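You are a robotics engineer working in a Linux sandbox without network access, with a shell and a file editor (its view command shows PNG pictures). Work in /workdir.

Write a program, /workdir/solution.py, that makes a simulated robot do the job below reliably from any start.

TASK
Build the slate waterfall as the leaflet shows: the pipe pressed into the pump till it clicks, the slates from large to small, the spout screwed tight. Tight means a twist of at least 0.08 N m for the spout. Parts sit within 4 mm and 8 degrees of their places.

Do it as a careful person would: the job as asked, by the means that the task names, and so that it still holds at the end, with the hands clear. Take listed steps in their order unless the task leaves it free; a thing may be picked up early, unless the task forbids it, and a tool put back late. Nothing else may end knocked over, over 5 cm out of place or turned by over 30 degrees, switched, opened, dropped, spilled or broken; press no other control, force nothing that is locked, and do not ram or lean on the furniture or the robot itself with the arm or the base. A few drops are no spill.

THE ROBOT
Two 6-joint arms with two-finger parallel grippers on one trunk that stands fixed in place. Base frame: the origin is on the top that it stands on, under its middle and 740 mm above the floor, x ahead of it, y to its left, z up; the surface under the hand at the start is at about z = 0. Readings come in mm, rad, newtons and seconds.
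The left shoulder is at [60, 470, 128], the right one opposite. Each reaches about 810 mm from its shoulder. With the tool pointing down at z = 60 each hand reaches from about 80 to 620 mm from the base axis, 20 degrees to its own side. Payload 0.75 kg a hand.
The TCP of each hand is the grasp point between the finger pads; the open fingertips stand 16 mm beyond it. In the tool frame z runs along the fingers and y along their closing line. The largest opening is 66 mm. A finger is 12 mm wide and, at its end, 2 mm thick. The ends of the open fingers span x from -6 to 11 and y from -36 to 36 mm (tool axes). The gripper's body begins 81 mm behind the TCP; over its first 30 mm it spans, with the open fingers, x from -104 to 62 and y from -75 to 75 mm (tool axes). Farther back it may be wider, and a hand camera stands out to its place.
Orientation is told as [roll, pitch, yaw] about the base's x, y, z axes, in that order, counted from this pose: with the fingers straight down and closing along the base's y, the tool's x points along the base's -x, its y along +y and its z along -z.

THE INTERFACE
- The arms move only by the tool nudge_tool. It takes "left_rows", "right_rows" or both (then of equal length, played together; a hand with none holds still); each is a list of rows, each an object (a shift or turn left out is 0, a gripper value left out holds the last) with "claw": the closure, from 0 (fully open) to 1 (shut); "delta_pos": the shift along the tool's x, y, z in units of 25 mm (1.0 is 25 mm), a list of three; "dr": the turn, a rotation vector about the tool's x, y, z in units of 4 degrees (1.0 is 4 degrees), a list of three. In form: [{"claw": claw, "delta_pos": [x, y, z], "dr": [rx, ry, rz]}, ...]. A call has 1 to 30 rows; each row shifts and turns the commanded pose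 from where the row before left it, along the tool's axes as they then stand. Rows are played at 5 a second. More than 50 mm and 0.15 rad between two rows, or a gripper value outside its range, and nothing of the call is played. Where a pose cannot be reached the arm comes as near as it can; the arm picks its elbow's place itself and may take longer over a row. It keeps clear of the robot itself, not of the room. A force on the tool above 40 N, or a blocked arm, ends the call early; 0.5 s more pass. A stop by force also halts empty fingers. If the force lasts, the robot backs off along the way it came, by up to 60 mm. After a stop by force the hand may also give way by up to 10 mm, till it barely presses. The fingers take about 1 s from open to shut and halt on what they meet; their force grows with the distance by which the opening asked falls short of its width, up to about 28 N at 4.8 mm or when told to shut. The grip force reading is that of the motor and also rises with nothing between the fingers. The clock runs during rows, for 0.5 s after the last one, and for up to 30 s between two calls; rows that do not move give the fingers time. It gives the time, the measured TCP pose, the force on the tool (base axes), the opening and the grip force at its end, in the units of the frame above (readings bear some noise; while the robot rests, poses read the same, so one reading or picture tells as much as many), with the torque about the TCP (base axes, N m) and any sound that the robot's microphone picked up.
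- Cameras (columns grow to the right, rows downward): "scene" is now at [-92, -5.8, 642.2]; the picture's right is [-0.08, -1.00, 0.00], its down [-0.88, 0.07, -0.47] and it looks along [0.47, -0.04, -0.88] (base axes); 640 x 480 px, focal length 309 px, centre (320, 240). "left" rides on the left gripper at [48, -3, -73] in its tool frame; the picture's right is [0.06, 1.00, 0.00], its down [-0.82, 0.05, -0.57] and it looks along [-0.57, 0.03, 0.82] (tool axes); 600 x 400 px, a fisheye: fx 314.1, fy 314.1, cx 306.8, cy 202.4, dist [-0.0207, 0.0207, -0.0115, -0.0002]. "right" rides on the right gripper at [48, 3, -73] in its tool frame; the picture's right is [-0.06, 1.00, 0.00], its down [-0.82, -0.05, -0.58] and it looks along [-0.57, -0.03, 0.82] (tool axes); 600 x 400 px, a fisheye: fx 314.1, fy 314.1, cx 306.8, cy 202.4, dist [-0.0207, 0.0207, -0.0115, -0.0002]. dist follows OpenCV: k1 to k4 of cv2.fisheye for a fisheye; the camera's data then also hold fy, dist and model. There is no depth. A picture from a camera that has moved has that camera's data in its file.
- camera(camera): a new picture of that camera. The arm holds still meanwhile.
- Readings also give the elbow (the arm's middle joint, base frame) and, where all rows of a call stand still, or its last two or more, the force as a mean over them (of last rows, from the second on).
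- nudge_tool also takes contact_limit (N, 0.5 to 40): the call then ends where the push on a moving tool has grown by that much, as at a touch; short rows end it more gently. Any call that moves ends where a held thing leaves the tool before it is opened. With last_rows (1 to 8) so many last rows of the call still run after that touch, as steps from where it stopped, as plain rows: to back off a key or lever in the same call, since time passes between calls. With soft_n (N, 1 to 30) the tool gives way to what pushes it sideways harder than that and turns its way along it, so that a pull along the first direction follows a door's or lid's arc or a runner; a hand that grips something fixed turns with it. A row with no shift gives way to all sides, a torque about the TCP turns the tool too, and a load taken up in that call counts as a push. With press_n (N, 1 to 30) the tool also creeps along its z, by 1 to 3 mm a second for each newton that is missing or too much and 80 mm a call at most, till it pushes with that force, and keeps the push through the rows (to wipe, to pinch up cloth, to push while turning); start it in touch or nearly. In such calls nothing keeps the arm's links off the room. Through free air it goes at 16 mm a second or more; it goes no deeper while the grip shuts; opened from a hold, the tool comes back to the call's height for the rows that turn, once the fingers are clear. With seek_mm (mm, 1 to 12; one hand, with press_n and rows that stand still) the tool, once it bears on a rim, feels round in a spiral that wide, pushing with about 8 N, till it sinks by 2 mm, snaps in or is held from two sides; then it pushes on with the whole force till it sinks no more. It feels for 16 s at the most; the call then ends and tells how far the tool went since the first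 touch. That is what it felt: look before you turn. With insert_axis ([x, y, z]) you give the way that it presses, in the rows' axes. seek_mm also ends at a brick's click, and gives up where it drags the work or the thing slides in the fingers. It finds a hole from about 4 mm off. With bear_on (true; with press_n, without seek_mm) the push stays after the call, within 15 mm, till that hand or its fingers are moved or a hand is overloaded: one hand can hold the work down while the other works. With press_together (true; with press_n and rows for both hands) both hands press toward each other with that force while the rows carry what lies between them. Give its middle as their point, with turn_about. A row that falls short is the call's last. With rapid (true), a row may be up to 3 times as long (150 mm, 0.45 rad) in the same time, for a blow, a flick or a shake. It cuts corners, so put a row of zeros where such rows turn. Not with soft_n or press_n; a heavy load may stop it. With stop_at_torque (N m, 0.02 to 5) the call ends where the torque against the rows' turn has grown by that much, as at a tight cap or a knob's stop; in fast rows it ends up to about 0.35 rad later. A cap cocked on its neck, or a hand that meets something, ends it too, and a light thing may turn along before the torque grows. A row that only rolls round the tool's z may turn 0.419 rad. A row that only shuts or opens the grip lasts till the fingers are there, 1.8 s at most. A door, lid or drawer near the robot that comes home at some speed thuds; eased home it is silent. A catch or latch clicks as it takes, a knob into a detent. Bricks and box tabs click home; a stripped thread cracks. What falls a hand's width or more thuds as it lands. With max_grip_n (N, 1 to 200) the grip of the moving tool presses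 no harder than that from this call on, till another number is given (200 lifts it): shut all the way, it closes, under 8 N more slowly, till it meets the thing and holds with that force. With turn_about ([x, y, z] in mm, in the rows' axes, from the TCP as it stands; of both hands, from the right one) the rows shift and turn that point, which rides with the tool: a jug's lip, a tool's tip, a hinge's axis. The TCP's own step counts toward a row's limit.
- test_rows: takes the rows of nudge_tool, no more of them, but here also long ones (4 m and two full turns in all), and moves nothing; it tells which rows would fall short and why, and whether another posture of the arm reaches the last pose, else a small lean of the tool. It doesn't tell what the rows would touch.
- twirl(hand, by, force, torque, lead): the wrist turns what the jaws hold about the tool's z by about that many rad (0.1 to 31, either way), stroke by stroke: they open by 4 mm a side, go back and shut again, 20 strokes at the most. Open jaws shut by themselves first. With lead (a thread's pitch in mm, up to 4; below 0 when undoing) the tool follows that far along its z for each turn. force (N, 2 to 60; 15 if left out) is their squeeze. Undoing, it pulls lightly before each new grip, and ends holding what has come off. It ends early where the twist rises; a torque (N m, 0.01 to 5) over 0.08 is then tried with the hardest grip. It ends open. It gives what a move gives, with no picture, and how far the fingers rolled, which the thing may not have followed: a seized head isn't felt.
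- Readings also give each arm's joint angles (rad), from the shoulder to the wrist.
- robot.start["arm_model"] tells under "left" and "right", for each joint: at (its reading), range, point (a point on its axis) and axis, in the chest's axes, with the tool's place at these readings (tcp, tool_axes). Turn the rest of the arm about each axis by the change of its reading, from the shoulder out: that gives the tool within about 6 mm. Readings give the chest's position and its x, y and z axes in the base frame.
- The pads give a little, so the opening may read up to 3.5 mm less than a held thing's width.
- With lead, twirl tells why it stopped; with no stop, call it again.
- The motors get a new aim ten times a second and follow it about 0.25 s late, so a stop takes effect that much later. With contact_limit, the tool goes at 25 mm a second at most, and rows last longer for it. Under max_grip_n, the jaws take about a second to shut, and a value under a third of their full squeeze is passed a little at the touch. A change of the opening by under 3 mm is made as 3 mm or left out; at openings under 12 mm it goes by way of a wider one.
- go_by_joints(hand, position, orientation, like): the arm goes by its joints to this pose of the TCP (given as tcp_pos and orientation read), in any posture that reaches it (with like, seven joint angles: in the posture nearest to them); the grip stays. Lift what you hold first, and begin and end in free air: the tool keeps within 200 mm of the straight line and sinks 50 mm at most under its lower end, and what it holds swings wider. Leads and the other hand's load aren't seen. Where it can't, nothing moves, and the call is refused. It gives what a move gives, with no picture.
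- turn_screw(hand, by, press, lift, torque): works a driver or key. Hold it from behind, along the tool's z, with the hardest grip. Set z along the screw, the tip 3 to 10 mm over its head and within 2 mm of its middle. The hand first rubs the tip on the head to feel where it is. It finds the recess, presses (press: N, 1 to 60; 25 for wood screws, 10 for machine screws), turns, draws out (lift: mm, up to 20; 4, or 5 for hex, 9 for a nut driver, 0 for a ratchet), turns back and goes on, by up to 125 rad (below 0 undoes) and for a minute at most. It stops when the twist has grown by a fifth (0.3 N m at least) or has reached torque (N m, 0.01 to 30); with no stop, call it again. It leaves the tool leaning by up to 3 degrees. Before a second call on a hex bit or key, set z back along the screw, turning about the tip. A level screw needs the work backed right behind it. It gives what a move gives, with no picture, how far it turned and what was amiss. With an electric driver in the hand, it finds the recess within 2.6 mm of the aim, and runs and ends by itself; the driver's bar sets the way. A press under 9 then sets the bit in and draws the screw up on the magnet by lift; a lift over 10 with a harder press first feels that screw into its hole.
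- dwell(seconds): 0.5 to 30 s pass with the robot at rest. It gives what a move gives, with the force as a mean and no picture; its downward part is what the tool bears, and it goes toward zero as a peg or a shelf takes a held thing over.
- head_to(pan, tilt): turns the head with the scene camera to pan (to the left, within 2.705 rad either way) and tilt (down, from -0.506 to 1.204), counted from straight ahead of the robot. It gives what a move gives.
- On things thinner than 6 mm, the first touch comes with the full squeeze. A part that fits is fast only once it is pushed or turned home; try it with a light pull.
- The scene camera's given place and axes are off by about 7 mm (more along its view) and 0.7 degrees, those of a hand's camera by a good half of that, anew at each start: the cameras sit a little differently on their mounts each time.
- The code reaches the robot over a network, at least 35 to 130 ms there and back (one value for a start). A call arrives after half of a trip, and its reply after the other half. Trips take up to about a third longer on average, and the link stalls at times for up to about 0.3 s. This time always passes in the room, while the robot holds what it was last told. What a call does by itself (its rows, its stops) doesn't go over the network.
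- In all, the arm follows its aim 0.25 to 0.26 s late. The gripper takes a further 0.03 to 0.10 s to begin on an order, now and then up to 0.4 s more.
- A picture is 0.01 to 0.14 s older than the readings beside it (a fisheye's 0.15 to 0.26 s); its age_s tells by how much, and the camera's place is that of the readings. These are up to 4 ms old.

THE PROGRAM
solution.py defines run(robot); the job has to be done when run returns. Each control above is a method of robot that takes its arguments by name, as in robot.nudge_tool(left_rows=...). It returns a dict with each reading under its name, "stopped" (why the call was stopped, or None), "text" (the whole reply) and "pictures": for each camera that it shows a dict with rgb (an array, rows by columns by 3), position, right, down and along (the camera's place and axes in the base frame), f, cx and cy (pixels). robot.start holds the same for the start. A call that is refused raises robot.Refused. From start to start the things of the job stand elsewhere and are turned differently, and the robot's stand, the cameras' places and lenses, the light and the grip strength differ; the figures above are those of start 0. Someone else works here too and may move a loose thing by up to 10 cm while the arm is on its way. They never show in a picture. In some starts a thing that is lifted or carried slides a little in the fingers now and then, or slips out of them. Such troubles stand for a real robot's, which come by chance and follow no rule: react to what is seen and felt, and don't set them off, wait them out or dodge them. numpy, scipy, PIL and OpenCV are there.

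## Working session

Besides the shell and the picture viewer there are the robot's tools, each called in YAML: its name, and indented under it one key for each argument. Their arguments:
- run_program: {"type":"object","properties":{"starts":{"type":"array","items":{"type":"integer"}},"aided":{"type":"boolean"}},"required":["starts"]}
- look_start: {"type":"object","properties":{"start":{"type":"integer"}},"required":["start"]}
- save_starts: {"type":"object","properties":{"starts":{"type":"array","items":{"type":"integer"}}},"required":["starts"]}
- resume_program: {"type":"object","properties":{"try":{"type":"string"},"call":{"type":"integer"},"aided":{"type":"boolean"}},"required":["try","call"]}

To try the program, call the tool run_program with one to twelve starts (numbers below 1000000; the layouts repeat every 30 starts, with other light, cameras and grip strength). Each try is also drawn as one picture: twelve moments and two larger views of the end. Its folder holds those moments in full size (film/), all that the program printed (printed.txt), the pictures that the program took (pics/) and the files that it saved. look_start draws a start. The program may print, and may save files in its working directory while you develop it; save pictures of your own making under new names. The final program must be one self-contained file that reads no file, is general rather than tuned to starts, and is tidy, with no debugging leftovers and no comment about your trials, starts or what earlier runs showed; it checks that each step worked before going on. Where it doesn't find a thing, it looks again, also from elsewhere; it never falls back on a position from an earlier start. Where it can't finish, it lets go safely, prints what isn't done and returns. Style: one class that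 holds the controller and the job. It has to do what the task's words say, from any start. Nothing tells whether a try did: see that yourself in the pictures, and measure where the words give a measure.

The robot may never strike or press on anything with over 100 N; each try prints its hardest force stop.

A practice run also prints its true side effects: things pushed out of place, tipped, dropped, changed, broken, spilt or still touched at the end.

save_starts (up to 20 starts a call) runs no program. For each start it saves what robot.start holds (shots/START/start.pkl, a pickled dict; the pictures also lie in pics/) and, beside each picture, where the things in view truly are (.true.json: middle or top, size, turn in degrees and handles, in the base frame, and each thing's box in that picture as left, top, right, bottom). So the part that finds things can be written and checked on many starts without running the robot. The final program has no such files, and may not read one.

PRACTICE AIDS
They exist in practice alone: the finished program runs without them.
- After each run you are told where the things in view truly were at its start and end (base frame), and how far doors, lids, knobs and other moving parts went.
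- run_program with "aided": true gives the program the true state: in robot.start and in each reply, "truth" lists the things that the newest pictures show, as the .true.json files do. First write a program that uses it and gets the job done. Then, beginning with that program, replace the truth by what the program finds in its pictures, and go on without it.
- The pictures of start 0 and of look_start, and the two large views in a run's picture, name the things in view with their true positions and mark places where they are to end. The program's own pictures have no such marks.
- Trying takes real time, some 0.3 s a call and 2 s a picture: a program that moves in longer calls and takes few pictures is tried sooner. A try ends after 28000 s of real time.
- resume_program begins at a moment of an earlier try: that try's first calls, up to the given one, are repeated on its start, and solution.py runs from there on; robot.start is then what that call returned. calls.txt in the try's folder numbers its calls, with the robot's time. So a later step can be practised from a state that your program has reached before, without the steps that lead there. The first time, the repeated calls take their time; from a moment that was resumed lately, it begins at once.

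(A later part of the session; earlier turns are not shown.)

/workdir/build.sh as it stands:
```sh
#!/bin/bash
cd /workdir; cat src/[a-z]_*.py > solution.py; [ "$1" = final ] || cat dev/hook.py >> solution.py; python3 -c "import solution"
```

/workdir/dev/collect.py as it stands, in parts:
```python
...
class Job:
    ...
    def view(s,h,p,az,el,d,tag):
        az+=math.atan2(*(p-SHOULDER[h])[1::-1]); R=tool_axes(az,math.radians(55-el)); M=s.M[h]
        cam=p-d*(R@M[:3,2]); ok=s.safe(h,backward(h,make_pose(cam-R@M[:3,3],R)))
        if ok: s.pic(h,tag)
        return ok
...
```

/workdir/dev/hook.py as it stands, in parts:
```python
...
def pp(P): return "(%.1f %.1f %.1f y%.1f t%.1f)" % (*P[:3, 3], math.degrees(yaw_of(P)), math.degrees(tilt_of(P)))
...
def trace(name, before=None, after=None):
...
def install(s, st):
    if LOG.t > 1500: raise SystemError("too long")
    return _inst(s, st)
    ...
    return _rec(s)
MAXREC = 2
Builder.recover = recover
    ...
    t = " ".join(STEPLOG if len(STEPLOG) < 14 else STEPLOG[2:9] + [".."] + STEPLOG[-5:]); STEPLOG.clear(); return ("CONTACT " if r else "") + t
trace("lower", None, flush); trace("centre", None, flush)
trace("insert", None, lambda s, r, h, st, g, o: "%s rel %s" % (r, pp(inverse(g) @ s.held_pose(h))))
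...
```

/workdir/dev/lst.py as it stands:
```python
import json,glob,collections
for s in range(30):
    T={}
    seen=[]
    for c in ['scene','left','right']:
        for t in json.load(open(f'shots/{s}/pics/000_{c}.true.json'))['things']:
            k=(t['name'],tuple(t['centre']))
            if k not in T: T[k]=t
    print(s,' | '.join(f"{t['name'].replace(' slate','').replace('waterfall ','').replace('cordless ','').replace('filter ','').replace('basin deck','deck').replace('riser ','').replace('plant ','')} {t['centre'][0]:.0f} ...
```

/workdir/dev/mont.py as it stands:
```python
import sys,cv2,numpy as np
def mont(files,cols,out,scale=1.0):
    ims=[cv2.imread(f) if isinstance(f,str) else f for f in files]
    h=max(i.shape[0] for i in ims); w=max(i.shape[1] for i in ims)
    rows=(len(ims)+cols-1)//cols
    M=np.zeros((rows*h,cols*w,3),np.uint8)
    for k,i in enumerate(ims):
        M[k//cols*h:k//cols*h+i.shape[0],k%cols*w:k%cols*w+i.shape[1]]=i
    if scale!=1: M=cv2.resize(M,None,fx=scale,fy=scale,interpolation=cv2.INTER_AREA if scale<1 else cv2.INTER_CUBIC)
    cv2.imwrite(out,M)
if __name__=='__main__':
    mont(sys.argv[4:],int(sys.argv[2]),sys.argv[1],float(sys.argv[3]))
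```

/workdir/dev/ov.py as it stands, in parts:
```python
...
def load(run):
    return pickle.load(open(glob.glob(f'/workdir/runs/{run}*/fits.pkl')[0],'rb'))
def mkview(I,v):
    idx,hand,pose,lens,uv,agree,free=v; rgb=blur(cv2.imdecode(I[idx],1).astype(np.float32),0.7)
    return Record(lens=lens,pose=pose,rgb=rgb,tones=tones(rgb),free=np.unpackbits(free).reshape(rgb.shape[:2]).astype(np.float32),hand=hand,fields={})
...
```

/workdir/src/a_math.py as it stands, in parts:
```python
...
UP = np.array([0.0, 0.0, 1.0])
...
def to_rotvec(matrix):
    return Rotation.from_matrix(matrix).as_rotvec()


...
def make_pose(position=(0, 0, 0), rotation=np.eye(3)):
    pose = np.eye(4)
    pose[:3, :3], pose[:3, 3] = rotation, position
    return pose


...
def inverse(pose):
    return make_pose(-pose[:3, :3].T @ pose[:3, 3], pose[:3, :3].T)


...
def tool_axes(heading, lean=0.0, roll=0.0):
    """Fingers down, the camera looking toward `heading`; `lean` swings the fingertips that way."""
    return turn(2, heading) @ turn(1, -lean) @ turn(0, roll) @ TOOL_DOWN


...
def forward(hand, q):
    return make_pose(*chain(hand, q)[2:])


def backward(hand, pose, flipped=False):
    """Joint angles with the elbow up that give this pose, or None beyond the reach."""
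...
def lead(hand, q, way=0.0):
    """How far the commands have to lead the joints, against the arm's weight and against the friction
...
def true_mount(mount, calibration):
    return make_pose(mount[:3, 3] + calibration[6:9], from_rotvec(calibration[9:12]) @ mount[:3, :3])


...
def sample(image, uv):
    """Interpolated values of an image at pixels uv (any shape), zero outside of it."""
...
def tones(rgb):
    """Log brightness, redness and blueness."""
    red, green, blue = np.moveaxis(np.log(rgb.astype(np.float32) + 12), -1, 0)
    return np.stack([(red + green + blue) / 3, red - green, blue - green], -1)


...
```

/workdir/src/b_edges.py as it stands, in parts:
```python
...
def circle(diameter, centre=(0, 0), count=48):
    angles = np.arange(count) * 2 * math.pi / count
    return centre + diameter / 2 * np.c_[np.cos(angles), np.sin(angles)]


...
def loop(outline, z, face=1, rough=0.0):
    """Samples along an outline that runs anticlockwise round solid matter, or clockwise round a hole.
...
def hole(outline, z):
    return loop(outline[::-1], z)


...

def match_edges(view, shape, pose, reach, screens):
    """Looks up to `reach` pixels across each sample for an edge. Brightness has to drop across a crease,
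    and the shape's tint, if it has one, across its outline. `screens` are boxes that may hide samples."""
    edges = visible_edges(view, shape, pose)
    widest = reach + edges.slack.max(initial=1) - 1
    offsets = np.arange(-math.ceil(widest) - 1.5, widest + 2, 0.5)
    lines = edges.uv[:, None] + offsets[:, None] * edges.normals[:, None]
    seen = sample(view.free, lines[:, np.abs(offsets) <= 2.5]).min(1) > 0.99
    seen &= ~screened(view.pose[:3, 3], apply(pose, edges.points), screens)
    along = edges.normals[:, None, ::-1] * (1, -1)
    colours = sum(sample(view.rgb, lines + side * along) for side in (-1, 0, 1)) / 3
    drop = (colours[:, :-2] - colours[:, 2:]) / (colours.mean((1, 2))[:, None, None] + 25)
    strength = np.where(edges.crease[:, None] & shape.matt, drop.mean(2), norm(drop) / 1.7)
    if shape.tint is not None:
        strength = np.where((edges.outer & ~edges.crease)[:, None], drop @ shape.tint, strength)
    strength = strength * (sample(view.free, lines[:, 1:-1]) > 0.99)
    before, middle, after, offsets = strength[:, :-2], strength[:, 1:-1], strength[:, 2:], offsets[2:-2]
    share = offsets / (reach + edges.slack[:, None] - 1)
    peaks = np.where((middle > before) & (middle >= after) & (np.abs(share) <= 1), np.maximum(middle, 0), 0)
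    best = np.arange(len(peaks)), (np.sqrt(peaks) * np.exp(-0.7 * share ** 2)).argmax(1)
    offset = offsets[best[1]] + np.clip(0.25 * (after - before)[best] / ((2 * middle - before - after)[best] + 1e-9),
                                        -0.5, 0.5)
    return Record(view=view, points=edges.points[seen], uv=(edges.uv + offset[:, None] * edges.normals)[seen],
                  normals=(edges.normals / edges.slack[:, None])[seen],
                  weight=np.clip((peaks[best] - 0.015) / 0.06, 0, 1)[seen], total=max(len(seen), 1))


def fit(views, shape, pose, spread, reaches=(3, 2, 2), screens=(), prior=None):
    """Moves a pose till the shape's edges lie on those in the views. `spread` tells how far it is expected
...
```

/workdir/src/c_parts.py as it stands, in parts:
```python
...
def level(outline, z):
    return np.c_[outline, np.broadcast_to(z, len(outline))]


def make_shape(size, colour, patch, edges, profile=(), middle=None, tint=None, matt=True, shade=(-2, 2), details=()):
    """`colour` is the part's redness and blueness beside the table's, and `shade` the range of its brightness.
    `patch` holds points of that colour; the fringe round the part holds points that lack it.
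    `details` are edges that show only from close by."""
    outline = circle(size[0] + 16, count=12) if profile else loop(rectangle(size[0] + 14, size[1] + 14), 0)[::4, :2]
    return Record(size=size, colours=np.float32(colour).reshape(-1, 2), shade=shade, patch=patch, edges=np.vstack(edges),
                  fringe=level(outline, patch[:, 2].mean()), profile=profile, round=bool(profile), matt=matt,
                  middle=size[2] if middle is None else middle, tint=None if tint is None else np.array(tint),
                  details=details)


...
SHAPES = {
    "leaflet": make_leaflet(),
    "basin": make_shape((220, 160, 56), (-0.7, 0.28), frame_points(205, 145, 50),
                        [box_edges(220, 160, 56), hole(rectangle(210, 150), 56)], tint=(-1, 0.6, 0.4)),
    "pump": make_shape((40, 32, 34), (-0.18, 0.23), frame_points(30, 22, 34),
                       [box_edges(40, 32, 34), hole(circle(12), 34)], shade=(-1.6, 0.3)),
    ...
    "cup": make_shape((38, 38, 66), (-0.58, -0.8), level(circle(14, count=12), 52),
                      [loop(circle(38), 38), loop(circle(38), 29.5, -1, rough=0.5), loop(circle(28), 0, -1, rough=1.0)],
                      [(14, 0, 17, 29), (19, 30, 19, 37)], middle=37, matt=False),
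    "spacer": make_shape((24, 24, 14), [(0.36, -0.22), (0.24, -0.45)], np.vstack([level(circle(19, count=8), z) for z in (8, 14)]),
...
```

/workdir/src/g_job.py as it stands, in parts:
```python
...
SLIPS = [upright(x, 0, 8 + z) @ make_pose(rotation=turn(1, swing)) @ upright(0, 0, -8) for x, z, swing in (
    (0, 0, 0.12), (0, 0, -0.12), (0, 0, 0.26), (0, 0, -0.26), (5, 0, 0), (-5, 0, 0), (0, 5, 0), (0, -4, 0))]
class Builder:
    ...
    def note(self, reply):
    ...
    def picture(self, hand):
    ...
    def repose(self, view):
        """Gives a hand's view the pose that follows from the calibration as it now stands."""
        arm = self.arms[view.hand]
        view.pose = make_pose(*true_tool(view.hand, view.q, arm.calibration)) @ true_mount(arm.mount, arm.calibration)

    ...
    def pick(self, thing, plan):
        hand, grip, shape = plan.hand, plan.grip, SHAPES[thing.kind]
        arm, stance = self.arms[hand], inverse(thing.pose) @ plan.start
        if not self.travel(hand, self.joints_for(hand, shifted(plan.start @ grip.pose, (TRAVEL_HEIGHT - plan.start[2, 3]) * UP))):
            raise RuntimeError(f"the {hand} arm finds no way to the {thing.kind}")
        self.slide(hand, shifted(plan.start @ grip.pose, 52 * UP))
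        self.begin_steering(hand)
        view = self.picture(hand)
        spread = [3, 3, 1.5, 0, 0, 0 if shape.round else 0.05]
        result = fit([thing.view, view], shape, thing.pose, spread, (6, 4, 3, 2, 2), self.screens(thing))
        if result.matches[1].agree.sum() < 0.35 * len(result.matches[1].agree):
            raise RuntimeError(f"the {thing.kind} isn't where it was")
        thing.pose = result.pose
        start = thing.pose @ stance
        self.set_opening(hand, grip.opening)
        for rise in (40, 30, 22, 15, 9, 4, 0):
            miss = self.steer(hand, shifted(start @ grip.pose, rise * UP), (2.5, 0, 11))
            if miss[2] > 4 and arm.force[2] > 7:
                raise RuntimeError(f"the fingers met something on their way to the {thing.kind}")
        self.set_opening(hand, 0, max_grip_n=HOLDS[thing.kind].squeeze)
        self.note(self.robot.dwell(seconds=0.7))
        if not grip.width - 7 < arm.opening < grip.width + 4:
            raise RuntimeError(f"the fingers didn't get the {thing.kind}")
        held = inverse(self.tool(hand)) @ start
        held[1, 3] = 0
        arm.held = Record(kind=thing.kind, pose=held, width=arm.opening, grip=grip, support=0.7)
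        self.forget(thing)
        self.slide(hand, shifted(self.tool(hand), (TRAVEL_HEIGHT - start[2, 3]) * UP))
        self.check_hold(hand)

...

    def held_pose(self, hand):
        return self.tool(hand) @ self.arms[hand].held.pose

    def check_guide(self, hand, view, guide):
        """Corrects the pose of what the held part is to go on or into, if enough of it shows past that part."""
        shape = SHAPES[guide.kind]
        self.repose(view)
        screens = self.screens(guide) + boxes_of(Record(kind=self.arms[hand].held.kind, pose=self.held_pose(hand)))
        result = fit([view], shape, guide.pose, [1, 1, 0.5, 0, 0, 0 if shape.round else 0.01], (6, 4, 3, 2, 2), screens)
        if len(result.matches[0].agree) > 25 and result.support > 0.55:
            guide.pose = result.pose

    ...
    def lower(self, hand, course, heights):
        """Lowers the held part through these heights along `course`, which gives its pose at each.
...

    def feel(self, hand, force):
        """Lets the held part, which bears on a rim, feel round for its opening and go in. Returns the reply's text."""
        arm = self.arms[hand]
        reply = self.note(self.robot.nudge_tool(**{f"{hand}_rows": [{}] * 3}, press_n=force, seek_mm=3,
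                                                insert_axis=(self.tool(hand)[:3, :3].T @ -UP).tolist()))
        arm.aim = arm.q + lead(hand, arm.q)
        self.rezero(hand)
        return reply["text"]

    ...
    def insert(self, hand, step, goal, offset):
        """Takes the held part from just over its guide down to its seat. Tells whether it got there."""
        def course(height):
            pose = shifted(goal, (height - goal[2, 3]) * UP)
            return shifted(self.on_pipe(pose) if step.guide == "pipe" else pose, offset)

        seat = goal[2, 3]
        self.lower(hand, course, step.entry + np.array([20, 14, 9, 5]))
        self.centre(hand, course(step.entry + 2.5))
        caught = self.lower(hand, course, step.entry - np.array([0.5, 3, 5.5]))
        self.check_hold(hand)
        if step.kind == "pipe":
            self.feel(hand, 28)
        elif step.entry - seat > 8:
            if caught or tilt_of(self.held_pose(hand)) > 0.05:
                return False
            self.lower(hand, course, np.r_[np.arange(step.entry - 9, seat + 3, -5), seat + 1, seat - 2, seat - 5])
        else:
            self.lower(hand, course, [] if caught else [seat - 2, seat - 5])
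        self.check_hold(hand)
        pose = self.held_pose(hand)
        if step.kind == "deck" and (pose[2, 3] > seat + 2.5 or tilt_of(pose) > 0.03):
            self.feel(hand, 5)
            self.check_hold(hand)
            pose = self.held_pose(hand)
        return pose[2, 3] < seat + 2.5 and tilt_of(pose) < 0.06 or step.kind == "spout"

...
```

View /workdir/view/a.png

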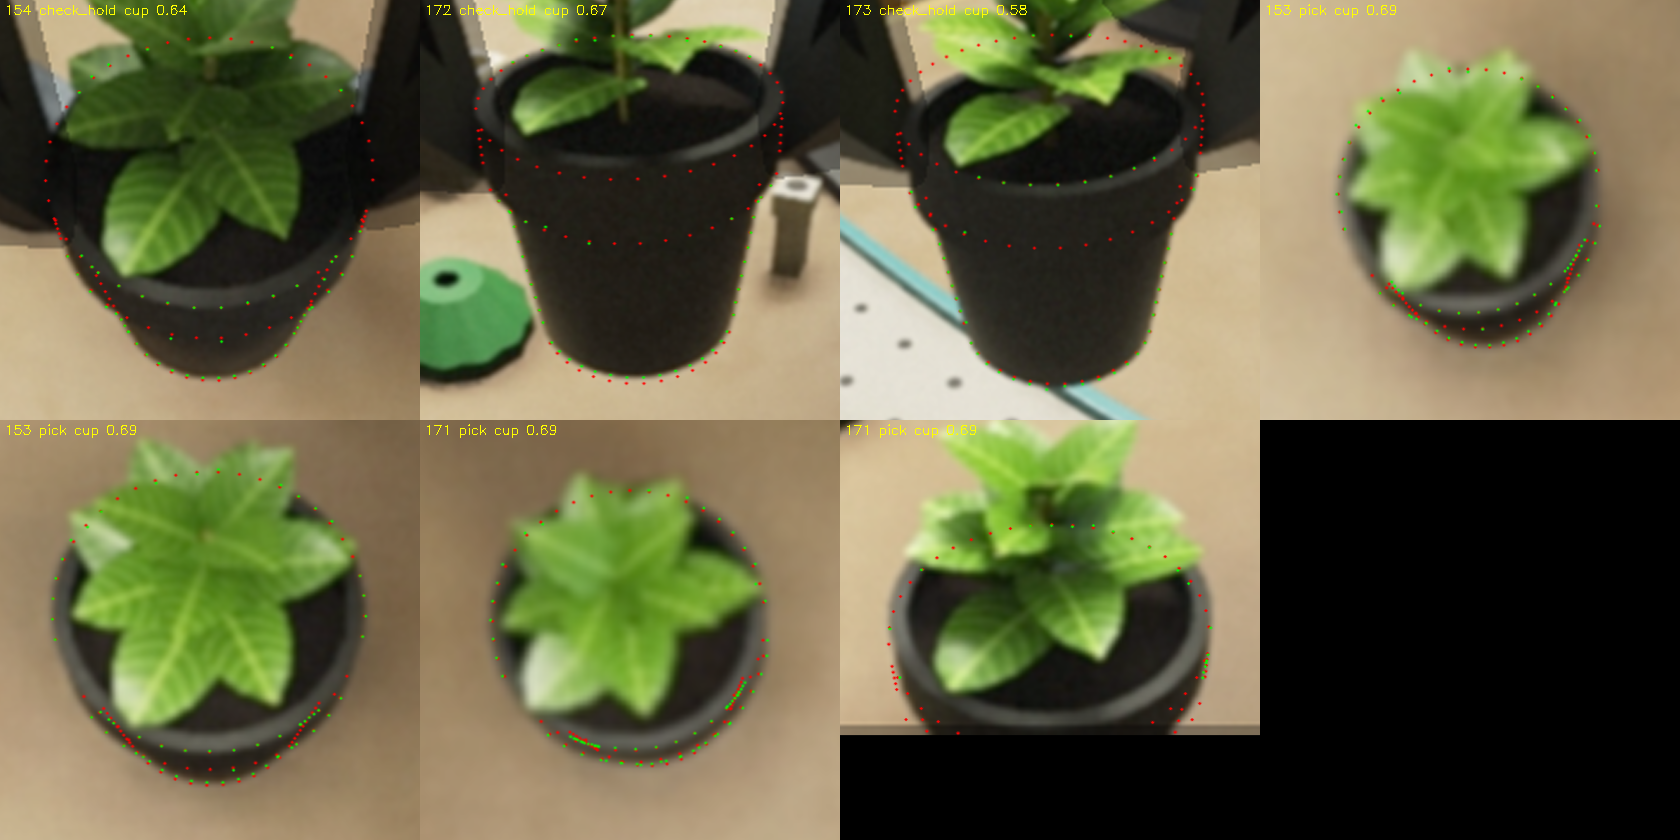

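```bash
cd /workdir && python3 - <<'E'
import re
p='src/b_edges.py'; s=open(p).read()
s=s.replace('''    seen = sample(view.free, lines[:, np.abs(offsets) <= 2.5]).min(1) > 0.99
''','''    free = view.free * ~foliage(view) if shape.leafy else view.free
    seen = sample(free, lines[:, np.abs(offsets) <= 2.5]).min(1) > 0.99
''').replace("strength = strength * (sample(view.free, lines[:, 1:-1]) > 0.99)","strength = strength * (sample(free, lines[:, 1:-1]) > 0.99)")
s=s.replace('''def match_edges(''','''def foliage(view):
    return (view.tones[..., 1] < -0.08) & (view.tones[..., 2] < -0.3)


def match_edges(''')
open(p,'w').write(s)
p='src/c_parts.py'; s=open(p).read()
s=s.replace("shade=(-2, 2), details=()):","shade=(-2, 2), details=(),\n               leafy=False):").replace("details=details)","details=details, leafy=leafy)")
open(p,'w').write(s)
E
cat dev/lib.py | head -30
cat > dev/t31.py <<'E'
from ov import *
from scipy.optimize import minimize
F,I=load('027_')
ns=[154,155,156,172,173,174,153,171,147,170]
data=[([mkview(I,v) for v in F[n]['views']],F[n]['pose'],F[n]['who']) for n in ns]
def shape(p):
    do,di,zt,zs,dl,db=p
    return make_shape((38,38,66),(-0.58,-0.8),level(circle(14,count=12),52),[loop(circle(do),zt),hole(circle(di),zt),loop(circle(db),0,-1,rough=0.4)],[(db/2,0,dl/2,zs),(do/2,zs+1,do/2,zt-1)],middle=37,matt=False,leafy=True)
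def score(p,out=False):
    sh=shape(p); R=[]
    for V,P,who in data:
        r=fit(V,sh,P,[2,2,2,.05,.05,0] if who=='check_hold' else [3,3,1,0,0,0],(7,5,3,2,2)); R.append(r)
    if out: return R
    return np.mean([r.support for r in R])
p=np.array([38,33.5,38,29,34,28.]); b=score(p); print(b)
for it in range(2):
  for k in range(1,6):
    for d in (1,-1,.4,-.4):
        while True:
            q=p.copy(); q[k]+=d; s=score(q)
            if s>b+.002: p,b=q,s
            else: break
    print(k,p,round(b,3))
R=score(p,True)
for n,r,d in zip(ns,R,data): print(n,round(r.support,2),round(r.seen,2),(inverse(d[1])@r.pose)[:3,3].round(1),np.degrees(to_rotvec((inverse(d[1])@r.pose)[:3,:3])).round(1))
E
./build.sh && cd dev && time python3 t31.py
```

```text
import glob,pickle,sys
sys.path.insert(0,'/workdir/dev')
from mont import mont
for _f in sorted(glob.glob('/workdir/src/[a-z]_*.py')): exec(compile(open(_f).read(),_f,'exec'))
np.set_printoptions(precision=2,suppress=True,linewidth=170)
def truth_of(L):
    T={}
    for l in L:
        for t in l.get('truth',[]): T[(t['name'],tuple(t['centre']))]=t
    return list(T.values())
def tpose(t): return upright(t['centre'][0],t['centre'][1],t['foot_top_z'][0],math.radians(t['yaw']))
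def draw(view,items,scale=1,crop=None):
    im=cv2.resize(np.uint8(np.clip(view.rgb[:,:,::-1]*(0.6+0.4*view.free[...,None]),0,255)),None,fx=scale,fy=scale,interpolation=cv2.INTER_CUBIC)
    for shape,pose,col in items:
        for u,v in visible_edges(view,shape,pose)[1]:
            if abs(u)<2000 and abs(v)<2000: cv2.circle(im,(int(((u+.5)*scale-.5)*16),int(((v+.5)*scale-.5)*16)),10,col,-1,cv2.LINE_AA,4)
    if crop is not None:
        c,r=crop; im=cv2.getRectSubPix(im,(int(2*r*scale),int(2*r*scale)),(float(c[0]*scale),float(c[1]*scale)))
    return np.ascontiguousarray(im[::-1,::-1]) if view.lens.dist is not None else im
def read_pose(r,h):
    return make_pose(r[h+'_tcp_pos'],Rotation.from_euler('xyz',r[h+'_orientation']).as_matrix()@TOOL_DOWN)
def handview(l,mounts={}):
    h=list(l['pictures'])[0]; v=make_view(l['pictures'][h]); r=l['read']; P=read_pose(r,h)
    v.hand=h; v.mount=inverse(P)@v.pose; v.nominal=v.pose.copy()
    qj=np.delete(np.array(r[h+'_joint angles']),2)*JOINT_SIGN[h]
    c=[backward(h,P,f) for f in(False,True)]; v.q=min(c,key=lambda q:norm(q-qj)) if c[0] is not None else qj; v.qj=qj; v.width=r[h+'_grip_width']
    return v
def setcal(v,cal): v.pose=make_pose(*true_tool(v.hand,v.q,cal))@true_mount(v.mount,cal); return v
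KIND={'waterfall basin':'basin','cordless pump':'pump','filter jacket':'jacket','basin deck':'deck','riser pipe':'pipe','plant cup':'cup'}
def kind(n): return KIND.get(n,n)
0.611658
1 [38.  34.5 38.  29.  34.  28. ] 0.63
2 [38.  34.5 38.  29.  34.  28. ] 0.63
3 [38.  34.5 38.  25.  34.  28. ] 0.663
4 [38.  34.5 38.  25.  34.  28. ] 0.663
5 [38.  34.5 38.  25.  34.  28. ] 0.663
1 [38.  34.5 38.  25.  34.  28. ] 0.663
2 [38.  34.5 38.  25.  34.  28. ] 0.663
3 [38.  34.5 38.  25.  34.  28. ] 0.663
4 [38.  34.5 38.  25.  34.  28. ] 0.663
5 [38.  34.5 38.  25.  34.  28. ] 0.663
154 0.78 0.47 [ 0.1 -0.   0.7] [-0.2 -0.2  0. ]
155 0.75 0.46 [ 0.1 -0.   0.4] [-0.1  0.1  0. ]
156 0.69 0.46 [ 0.  -0.1  1. ] [-0.4  0.   0. ]
172 0.81 0.53 [ 0.  -0.   1.1] [-0.   0.5  0. ]
173 0.83 0.54 [ 1.5 -0.  -2.4] [ 0.2 -0.1 -0. ]
174 0.89 0.53 [ 1.5  0.  -2.1] [ 0.3 -0.4 -0. ]
153 0.83 0.57 [0.1 0.2 0.1] [0. 0. 0.]
171 0.62 0.43 [-1.6 -0.2 -0.5] [0. 0. 0.]
147 0.15 1.0 [ 2.2 -1.8  0.1] [0. 0. 0.]
170 0.28 0.7 [2.7 1.3 0.1] [0. 0. 0.]
real	0m5.949s
user	0m5.857s
sys	0m0.099s
```

```bash
cd /workdir && python3 - <<'E'
p='src/c_parts.py'; s=open(p).read()
s=s.replace('''[loop(circle(38), 38), loop(circle(38), 29.5, -1, rough=0.5), loop(circle(28), 0, -1, rough=1.0)],
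                      [(14, 0, 17, 29), (19, 30, 19, 37)], middle=37, matt=False),''','''[loop(circle(38), 38), hole(circle(34.5), 38), loop(circle(28), 0, -1, rough=0.5)],
                      [(14, 0, 17, 25), (19, 29, 19, 37)], middle=37, matt=False, leafy=True),''')
open(p,'w').write(s)
p='src/g_job.py'; s=open(p).read()
a=s.index("        view = self.picture(hand)\n        view.pose = true_mount(arm.mount, arm.calibration)\n        spread = [2, 2, 2"); b=s.index("    def held_pose")
s=s[:a]+'''        view = self.picture(hand)
        tool, screens = self.tool(hand), self.screens(None)

        def fitted(pose):
            spread = [2, 2, 2, 0.05, 0.05, 0 if shape.round else 0.05]
            return fit([view], shape, tool @ pose, spread, (10, 7, 5, 3, 2, 2), screens)

        best = fitted(held.pose)
        for slip in SLIPS if best.support < held.support - 0.12 else ():
            result = fitted(slip @ held.pose)
            if result.support > max(best.support + 0.06, held.support - 0.15) and result.seen > 0.6 * best.seen:
                best = result
        if best.support > max(0.4, held.support - 0.2):
            held.pose, held.support = inverse(tool) @ best.pose, best.support
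        return view

'''+s[b:]
s=s.replace('''        shape = SHAPES[guide.kind]
        self.repose(view)
''','''        shape = SHAPES[guide.kind]
''')
s=s.replace('''    def feel(self, hand, force):
        """Lets the held part, which bears on a rim, feel round for its opening and go in. Returns the reply's text."""
        arm = self.arms[hand]
        reply = self.note(self.robot.nudge_tool(**{f"{hand}_rows": [{}] * 3}, press_n=force, seek_mm=3,
                                                insert_axis=(self.tool(hand)[:3, :3].T @ -UP).tolist()))
''','''    def press(self, hand, force, rows, **options):
        """Pushes the held part straight down. Returns the reply's text."""
        arm = self.arms[hand]
        reply = self.note(self.robot.nudge_tool(**{f"{hand}_rows": [{}] * rows}, press_n=force,
                                                insert_axis=(self.tool(hand)[:3, :3].T @ -UP).tolist(), **options))
''')
s=s.replace('''            self.feel(hand, 28)
''','''            self.lower(hand, course, [seat + 5, seat + 2])
            for force in (14, 22, 30):
                if "click" in self.press(hand, force, 10):
                    break
''').replace("self.feel(hand, 5)","self.press(hand, 5, 3, seek_mm=3)")
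open(p,'w').write(s)
p='dev/hook.py'; s=open(p).read()
s=s.replace("LOG.t > 1500","LOG.t > 4000").replace("MAXREC = 2","MAXREC = 1")
s=s.replace('''trace("lower", None, flush)''','''trace("press", None, lambda s, r, h, f, n, **k: "%s %s F%s" % (f, pp(s.held_pose(h)), s.arms[h].force))
trace("lower", None, flush)''')
open(p,'w').write(s)
E
./build.sh
```

```text
(no output)
```

run_program:
  starts: [60]
  aided: true

```text
start 60: the program ran to its end; ended at 604 s after 383 calls; force stops 0; side effects: none; picture: runs/028_start60/film.png
truly, at the start (base frame, mm): waterfall basin middle [178.0, 9.0, 28.0], turned 2.0 degrees; cordless pump middle [396.0, 75.0, 17.0], turned -100.0 degrees; filter jacket middle [35.0, 168.0, 13.0], turned -119.0 degrees; basin deck middle [334.0, 295.0, 11.0], turned -90.0 degrees; largest slate middle [189.0, -203.0, 5.0], turned -84.0 degrees; spacer middle [347.0, -129.0, 7.0], turned -92.0 degrees; large slate middle [414.0, -182.0, 5.0], turned -84.0 degrees; spacer middle [355.0, -453.0, 7.0], turned 47.0 degrees; middle slate middle [386.0, -47.0, 5.0], turned 47.0 degrees; spacer middle [357.0, -303.0, 7.0], turned -123.0 degrees; small slate middle [31.0, -131.0, 5.0], turned -117.0 degrees; spacer middle [438.0, -363.0, 7.0], turned -86.0 degrees; smallest slate middle [276.0, -313.0, 5.0], turned 160.0 degrees; plant cup middle [161.0, -342.0, 33.0], turned -166.0 degrees; plant cup middle [349.0, -509.0, 33.0], turned -8.0 degrees; riser pipe middle [158.0, 322.0, 84.0], turned -101.0 degrees
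truly, at the end (base frame, mm): waterfall basin middle [178.0, 9.0, 28.0], turned 2.0 degrees; cordless pump middle [178.0, 9.0, 23.0], turned 1.0 degrees; filter jacket middle [179.0, 10.0, 25.0], turned 1.0 degrees; basin deck middle [334.0, 295.0, 11.0], turned -90.0 degrees; largest slate middle [189.0, -203.0, 5.0], turned -84.0 degrees; spacer middle [347.0, -129.0, 7.0], turned -92.0 degrees; large slate middle [414.0, -182.0, 5.0], turned -84.0 degrees; spacer middle [355.0, -453.0, 7.0], turned 47.0 degrees; middle slate middle [386.0, -47.0, 5.0], turned 47.0 degrees; spacer middle [357.0, -303.0, 7.0], turned -123.0 degrees; small slate middle [31.0, -131.0, 5.0], turned -117.0 degrees; spacer middle [438.0, -363.0, 7.0], turned -86.0 degrees; smallest slate middle [276.0, -313.0, 5.0], turned 160.0 degrees; plant cup middle [161.0, -342.0, 33.0], turned -166.0 degrees; plant cup middle [349.0, -509.0, 33.0], turned -8.0 degrees; riser pipe middle [182.0, -45.0, 18.0], turned 99.0 degrees
SystemError('too many recoveries')
END t=604 cpu=20 pics=75
```

```bash
cd /workdir && W=260 ./lg 028 | sed -n '/install ======== pipe/,$p' | head -60
```

```text
 251 install ======== pipe
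 258 confirm -> True left pipe (155.5 323.3 5.0 y0.0 t0.0) 1.90 #63 true riser pipe [158.0, 322.0, 84.0] y-101
 258 pick pipe left lean 41 w 12 cost 4.4 from (155.5 323.3 5.0 y75.0 t0.0) to (176.9 11.5 26.0 y-147.8 t0.0)
 266 fit#64 pick pipe sup 0.93 seen 0.95 moved [ 1.3 -0.1  0.5] [0. 0. 0.]
 276 steps 84:0.1,-0.5,-0.8|1 74:0.1,0.0,-0.5|2 66:0.1,0.2,-0.7|3 59:0.4,0.4,-0.2|2 53:-0.2,-0.1,0.5|2 48:-0.2,-0.0,0.5|2 44:0.2,0.6,-0.3|2
 282 check_hold -> #65 sup 0.94 moved [ 2.  -0.1 -1.3] [ 0.1 -0.4 -0. ] at (158.1 322.7 99.1 y74.7 t0.2) w10.5
 282 pick -> width 10.5
 282 place left
 296 check_hold -> #66 sup 0.92 moved [-1.1 -0.1  0.9] [-0.1 -0.1  0. ] at (178.9 12.7 99.0 y-147.8 t0.5) w10.3
 299 check_hold -> #67 sup 0.96 moved [ 0.1 -0.   0.1] [ 0.  -0.4 -0. ] at (179.8 13.0 67.2 y-147.7 t0.4) w10.7
 299 fit#68 check_guide pump sup 0.83 seen 0.45 moved [ 1.2  0.2 -0.1] [ 0.   0.  -0.2]
 302 lower -> 60:0.6,1.0,-1.4|2 54:0.4,0.7,-1.1|1 49:-0.0,0.5,-1.5|2 45:-0.5,0.7,-1.1|2
 303 centre -> 42:-0.3,0.0,1.1|2
 305 lower -> CONTACT 39:-0.2,-0.4,1.3|4 37:-0.7,-1.2,3.6|8
 306 check_hold -> #69 sup 0.93 moved [ 0.7 -0.2 -0.6] [-0.3 -0.1  0. ] at (177.3 10.4 39.7 y-148.0 t0.4) w10.7
 308 lower -> CONTACT 31:-3.5,-4.5,8.0|12 28:-5.1,-5.6,10.0|14
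 310 REPLY nudge_tool None []
 311 press -> 14 (172.6 6.1 37.7 y-148.2 t1.4) F[ 0.7 -0.5  2.3]
 314 REPLY nudge_tool None []
 315 press -> 22 (169.8 -2.7 32.9 y-148.0 t3.8) F[-0.3  2.   3.3]
 317 REPLY nudge_tool None []
 318 press -> 30 (160.6 -8.7 10.0 y-148.5 t5.5) F[-0.6  1.6  2.6]
 319 check_hold -> #78 sup 0.93 moved [0. 0. 0.] [0. 0. 0.] at (160.9 -8.0 9.7 y-148.6 t5.4) w6.3
 319 insert -> False rel (25.1 7.6 -16.3 y-0.6 t5.4)
 325 check_hold -> #87 sup 0.93 moved [0. 0. 0.] [0. 0. 0.] at (179.2 12.7 68.1 y-148.1 t0.6) w6.1
 325 fit#88 check_guide pump sup 0.86 seen 0.43 moved [ 0.8 -0.6 -0.4] [ 0.  0. -0.]
 329 lower -> 60:1.0,1.4,-0.5|1 54:0.6,0.9,-0.9|2 49:0.8,0.0,-1.0|1 45:0.0,0.8,-0.7|1
 331 centre -> 42:-0.3,0.7,-1.1|1 42:-0.7,0.7,-1.2|-3 42:0.2,0.5,-0.6|-2
 334 lower -> 40:0.6,-0.9,0.2|1 37:0.9,0.7,-0.5|1 34:0.7,0.2,-0.0|0
 335 check_hold -> #97 sup 0.93 moved [0. 0. 0.] [0. 0. 0.] at (180.0 11.6 34.2 y-147.9 t0.3) w6.1
 337 lower -> 31:0.4,0.4,-1.4|0 28:0.2,0.2,0.1|1
 339 REPLY nudge_tool None []
 340 press -> 14 (175.5 4.6 10.7 y-147.9 t1.4) F[-0.9  0.5  0. ]
 343 REPLY nudge_tool None []
 344 press -> 22 (175.1 -4.1 9.6 y-147.9 t3.8) F[-0.6  1.3  2.3]
 346 REPLY nudge_tool None []
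 347 press -> 30 (176.0 -22.0 8.4 y-147.8 t8.2) F[0.2 0.1 2.2]
 348 check_hold -> #106 sup 0.93 moved [0. 0. 0.] [0. 0. 0.] at (176.1 -21.7 7.9 y-147.8 t8.1) w5.5
 348 insert -> False rel (19.8 26.5 -18.1 y0.2 t8.1)
 354 check_hold -> #115 sup 0.93 moved [0. 0. 0.] [0. 0. 0.] at (179.3 11.2 68.9 y-148.5 t0.4) w5.5
 354 fit#116 check_guide pump sup 0.85 seen 0.40 moved [ 0.3  0.4 -0. ] [ 0.  -0.  -0.2]
 358 lower -> 60:1.4,1.6,-1.0|2 54:0.8,1.5,-1.1|0 49:-0.8,1.2,-1.8|-1 45:-0.4,-0.4,0.4|1
 361 centre -> 42:0.8,-0.4,0.4|2 42:0.6,1.3,-1.7|-0 42:0.9,0.0,-1.0|-2 42:0.6,-0.0,-0.6|-3
 363 lower -> 40:0.7,-0.6,0.3|0 37:-0.1,0.0,0.3|1 34:-0.3,0.0,-0.6|0
 364 check_hold -> #125 sup 0.93 moved [0. 0. 0.] [0. 0. 0.] at (180.5 12.2 33.4 y-148.1 t0.2) w5.5
 366 lower -> 31:-0.3,-0.1,0.3|1 28:0.3,0.3,-0.3|-0
 369 REPLY nudge_tool None []
 370 press -> 14 (181.2 2.7 9.8 y-147.7 t2.1) F[ 0.  -0.2  4.2]
 372 REPLY nudge_tool None []
 373 press -> 22 (182.2 -5.8 8.8 y-148.1 t4.6) F[0.5 0.9 2.9]
 376 REPLY nudge_tool None []
 377 press -> 30 (182.7 -13.4 9.0 y-148.5 t7.5) F[1.2 1.8 2.6]
 378 check_hold -> #134 sup 0.93 moved [0. 0. 0.] [0. 0. 0.] at (183.0 -13.2 8.5 y-148.6 t7.4) w5.4
 378 insert -> False rel (9.9 23.2 -17.5 y-0.5 t7.4)
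 383 TROUBLE in check_hold the pipe has slipped out of the fingers
 383 recover 
 384 REPLY nudge_tool None ['heard: thud']
 396 confirm -> False left pipe (181.7 341.6 5.0 y0.0 t0.0) 0.67 #135
 409 survey -> leaflets [array([491.3,  22. ]), array([ 485.2, -912. ])] deck(332,298)1.92 largest(197,-209)0.98 smallest(285,-321)0.97 large(428,-190)0.92 middle(400,-51)0.92 spout(348,-229)0.84 spacer(368,-311)0.83 spacer(359,-134)0.81 spacer(451,-374)0.79 s
 499 calibrated right [0.37, 0.51, 0.45, 0.35, 0.33, 0.53, 0.38, 0.37, 0.32] [-1.5 -0.6  0.   5.   0.1  2.5] [-6.1 -1.1 -2. ]
```

View /workdir/runs/028_start60/film.png

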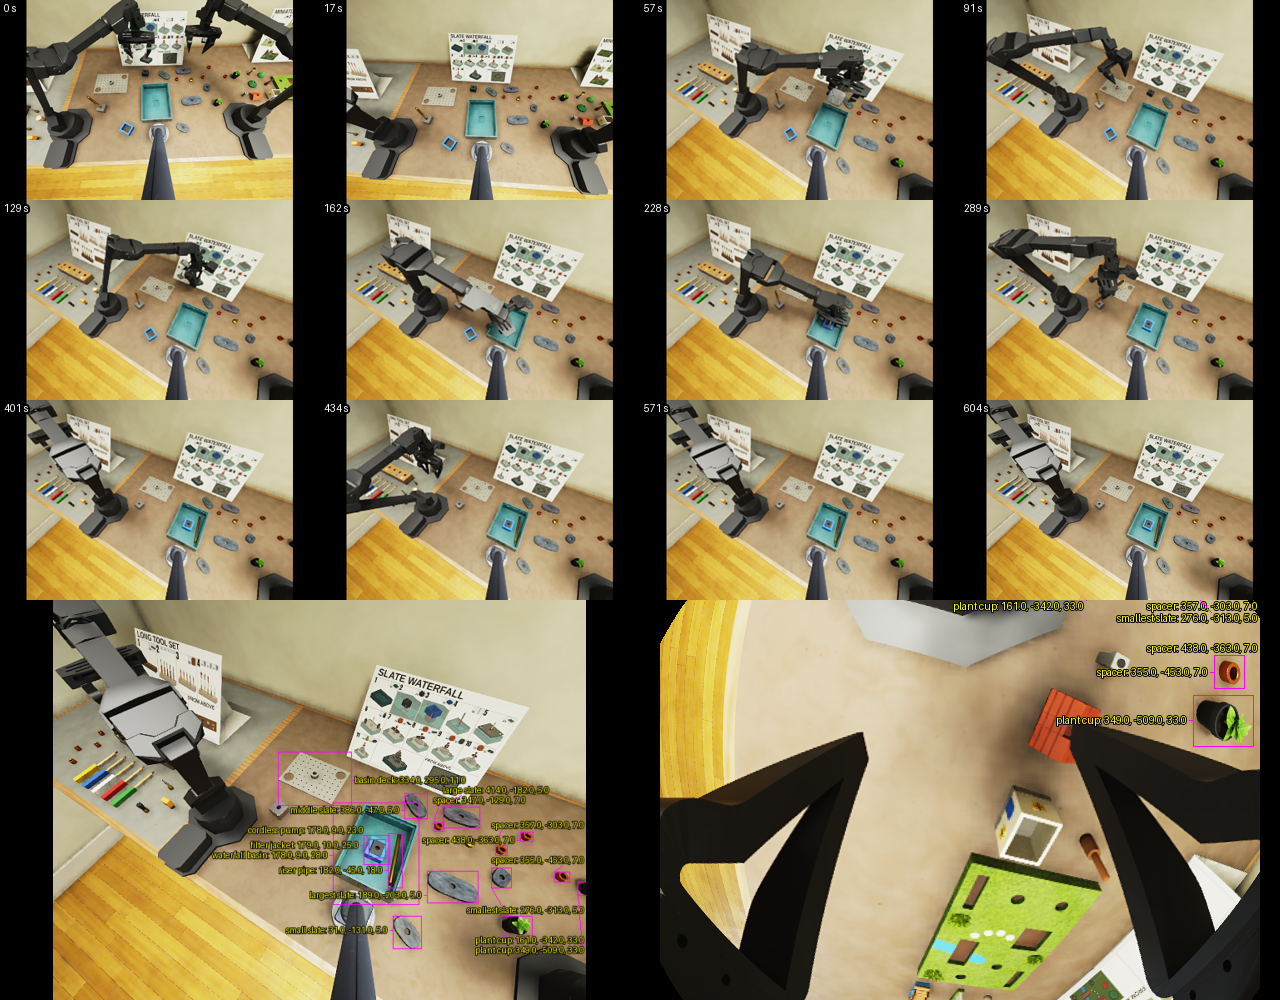

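```bash
cd /workdir && W=260 ./lg 027 | sed -n '/install ======== pipe/,/install ======== deck/p' | tail -12; cat > dev/t32.py <<'E'
from lib import *
S=[]
for r in ('027','028'): S+=pickle.load(open(glob.glob(f'/workdir/runs/{r}*/steps.pkl')[0],'rb'))
def jac(hand,q):
    P=forward(hand,q); J=np.zeros((6,6))
    for k in range(6):
        Q=forward(hand,q+1e-5*np.eye(6)[k]); J[:3,k]=(Q[:3,3]-P[:3,3])/1e-5/1000; J[3:,k]=to_rotvec(Q[:3,:3]@P[:3,:3].T)/1e-5
    return J
A=[];b=[]
for s in S:
    q=s['q']; J=jac(s['hand'],q); M=-np.linalg.inv(J.T)[:3]
    e=s['aim']-q; w=lead(s['hand'],q)
    A.append(np.c_[M*e, (M*w)[:,1:3]]); b.append(s['force'])
A=np.vstack(A); b=np.concatenate(b)
x=np.linalg.lstsq(A,b,rcond=None)[0]; print(len(S),x,np.std(A@x-b),np.std(b))
for s in S:
    if s['force'][2]>9: print(s['hand'],s['held'],s['force'],(s['aim']-s['q']-lead(s['hand'],s['q']))*1000,s['miss'])
K=x[:6]
for hand,P in (('left',make_pose((178,10,165),tool_axes(-1.3,0))),('left',make_pose((178,10,165),tool_axes(-1.3,.26))),('left',make_pose((178,10,65),tool_axes(-1.3,.7))),('left',make_pose((178,90,165),tool_axes(-1.3,0)))):
    q=backward(hand,P); J=jac(hand,q); print((J@np.diag(1/K)@J.T)[:,2]*20*1000)
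E
cd dev; python3 t32.py; python3 lst.py | head -40
```

```text
 284 check_hold -> #70 sup 0.93 moved [-0.4  0.   0.4] [ 0.  -0.1 -0. ] at (179.7 12.1 68.1 y-148.6 t0.3) w10.7
 284 fit#71 check_guide pump sup 0.79 seen 0.46 moved [0.6 0.1 0.1] [ 0.   0.  -0.2]
 288 lower -> 60:0.6,0.3,-1.2|2 54:0.2,0.9,-1.6|2 49:0.4,0.7,-1.3|2 45:-0.1,0.7,-0.9|2
 289 centre -> 42:-0.0,0.8,-1.5|2 42:-0.0,-0.0,-1.5|-1
 292 lower -> 40:-0.1,-0.3,1.4|1 37:-0.2,0.3,0.4|1 34:-0.3,-0.1,-0.3|2
 293 check_hold -> #72 sup 0.82 moved [ 1.2 -0.  -0.6] [-0.  -0.7 -0. ] at (177.8 10.6 32.7 y-148.7 t0.5) w10.7
 311 REPLY nudge_tool None ['the left tool went since the first touch: [0.5, -1.2, -1.6]']
 313 check_hold -> #81 sup 0.69 moved [-1.4 -1.  -1.8] [-1.4  0.9  0. ] at (178.0 10.5 24.4 y-149.5 t1.9) w10.8
 313 insert -> True rel (0.6 -0.1 -1.6 y-0.9 t1.9)
 332 fit#85 measure pipe sup 0.87 seen 1.00 moved [-0.6 -0.1  2.2] [ 1.5  0.7 -0. ] rel (0.5 -0.5 26.7 y-151.6 t0.3)
 332 inspect -> left basin (177.9 11.1 -0.1 y2.1 t0.0) true waterfall basin [178.0, 9.0, 28.0] y2
 332 install ======== deck
370 [ 43.3   78.31  32.27 -34.18  16.33  -4.26 -91.51 -77.7 ] 1.6909971397771875 2.535373059133786
left pump [-2.5  0.6 12.5] [ 0.94 22.12  6.69  2.14 -9.88 -8.51] [0.43 0.15 5.09]
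left jacket [-0.6  2.2 10.3] [ 0.09 19.62 12.47 -1.74 -9.29 -5.2 ] [ 0.78 -1.36  4.82]
left deck [-3.5  9.7 10.4] [  1.68  20.93   6.54  26.14 -10.84 -15.44] [-0.21  0.38  5.26]
right cup [-1.9 -4.4  9.3] [ -6.17  16.41   8.31  -5.63 -13.45  -2.92] [-0.64 -0.3   3.06]
right cup [ 1.5 -2.8  9.9] [  9.52  22.37  11.82  -9.63 -11.2   -4.08] [0.56 0.39 6.39]
right cup [-2.4 -5.3 10.7] [  5.9   29.43  12.64 -12.82 -13.28  -5.27] [-0.21  1.27  8.68]
right cup [ 2.  -5.3 10.4] [ 10.47  27.96  10.    -6.45 -15.16  -7.85] [0.1  0.01 8.  ]
right cup [-1.8 -5.7  9.7] [  4.67  22.69  17.47  -2.14 -13.95  -7.73] [0.21 0.57 7.4 ]
right cup [ 0.9 -4.7 12.8] [ 10.45  30.64  11.91 -11.86 -12.13  -7.51] [0.69 0.43 9.39]
right cup [3.2 0.  9.3] [ 8.44 19.09  7.99 -9.44 -5.43 -2.69] [0.4  0.73 5.29]
right cup [ 2.1 -3.1 11.3] [ 13.76  28.07   5.28 -12.24  -9.32  -0.73] [1.06 0.22 6.89]
right cup [ 0.5 -1.5 10.1] [  8.55  25.33  17.24 -14.01 -13.46  -1.05] [0.38 1.1  8.41]
left pump [-0.6  3.8  9.6] [  6.51  21.06  10.36  -3.93 -16.45  -4.12] [ 0.38 -0.03  4.93]
left jacket [ 0.2 -0.7 10.5] [-3.48 21.89  6.94 -0.51 -5.29 -0.96] [ 0.29 -0.56  3.7 ]
left pipe [-1.4 -0.8 12. ] [  6.04  20.53  15.24  15.46 -12.51   1.15] [-3.51 -4.51  8.03]
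left pipe [-2.3  0.  14.3] [ 15.13  28.68  15.75  25.16 -11.48   2.92] [-5.14 -5.61 10.04]
[   8.75  -34.1   113.26 -297.4   -76.29    0.  ]
[  14.52  -57.78  135.67 -387.43  -97.67   -0.28]
[  23.07 -105.84  157.19 -487.08 -109.45  -11.1 ]
[  12.53  -40.36   94.58 -272.    -84.46    0.  ]Traceback (most recent call last):
  File "/workdir/dev/lst.py", line 6, in <module>
    for t in json.load(open(f'shots/{s}/pics/000_{c}.true.json'))['things']:
                       ~~~~^^^^^^^^^^^^^^^^^^^^^^^^^^^^^^^^^^^^^
FileNotFoundError: [Errno 2] No such file or directory: 'shots/0/pics/000_scene.true.json'
```

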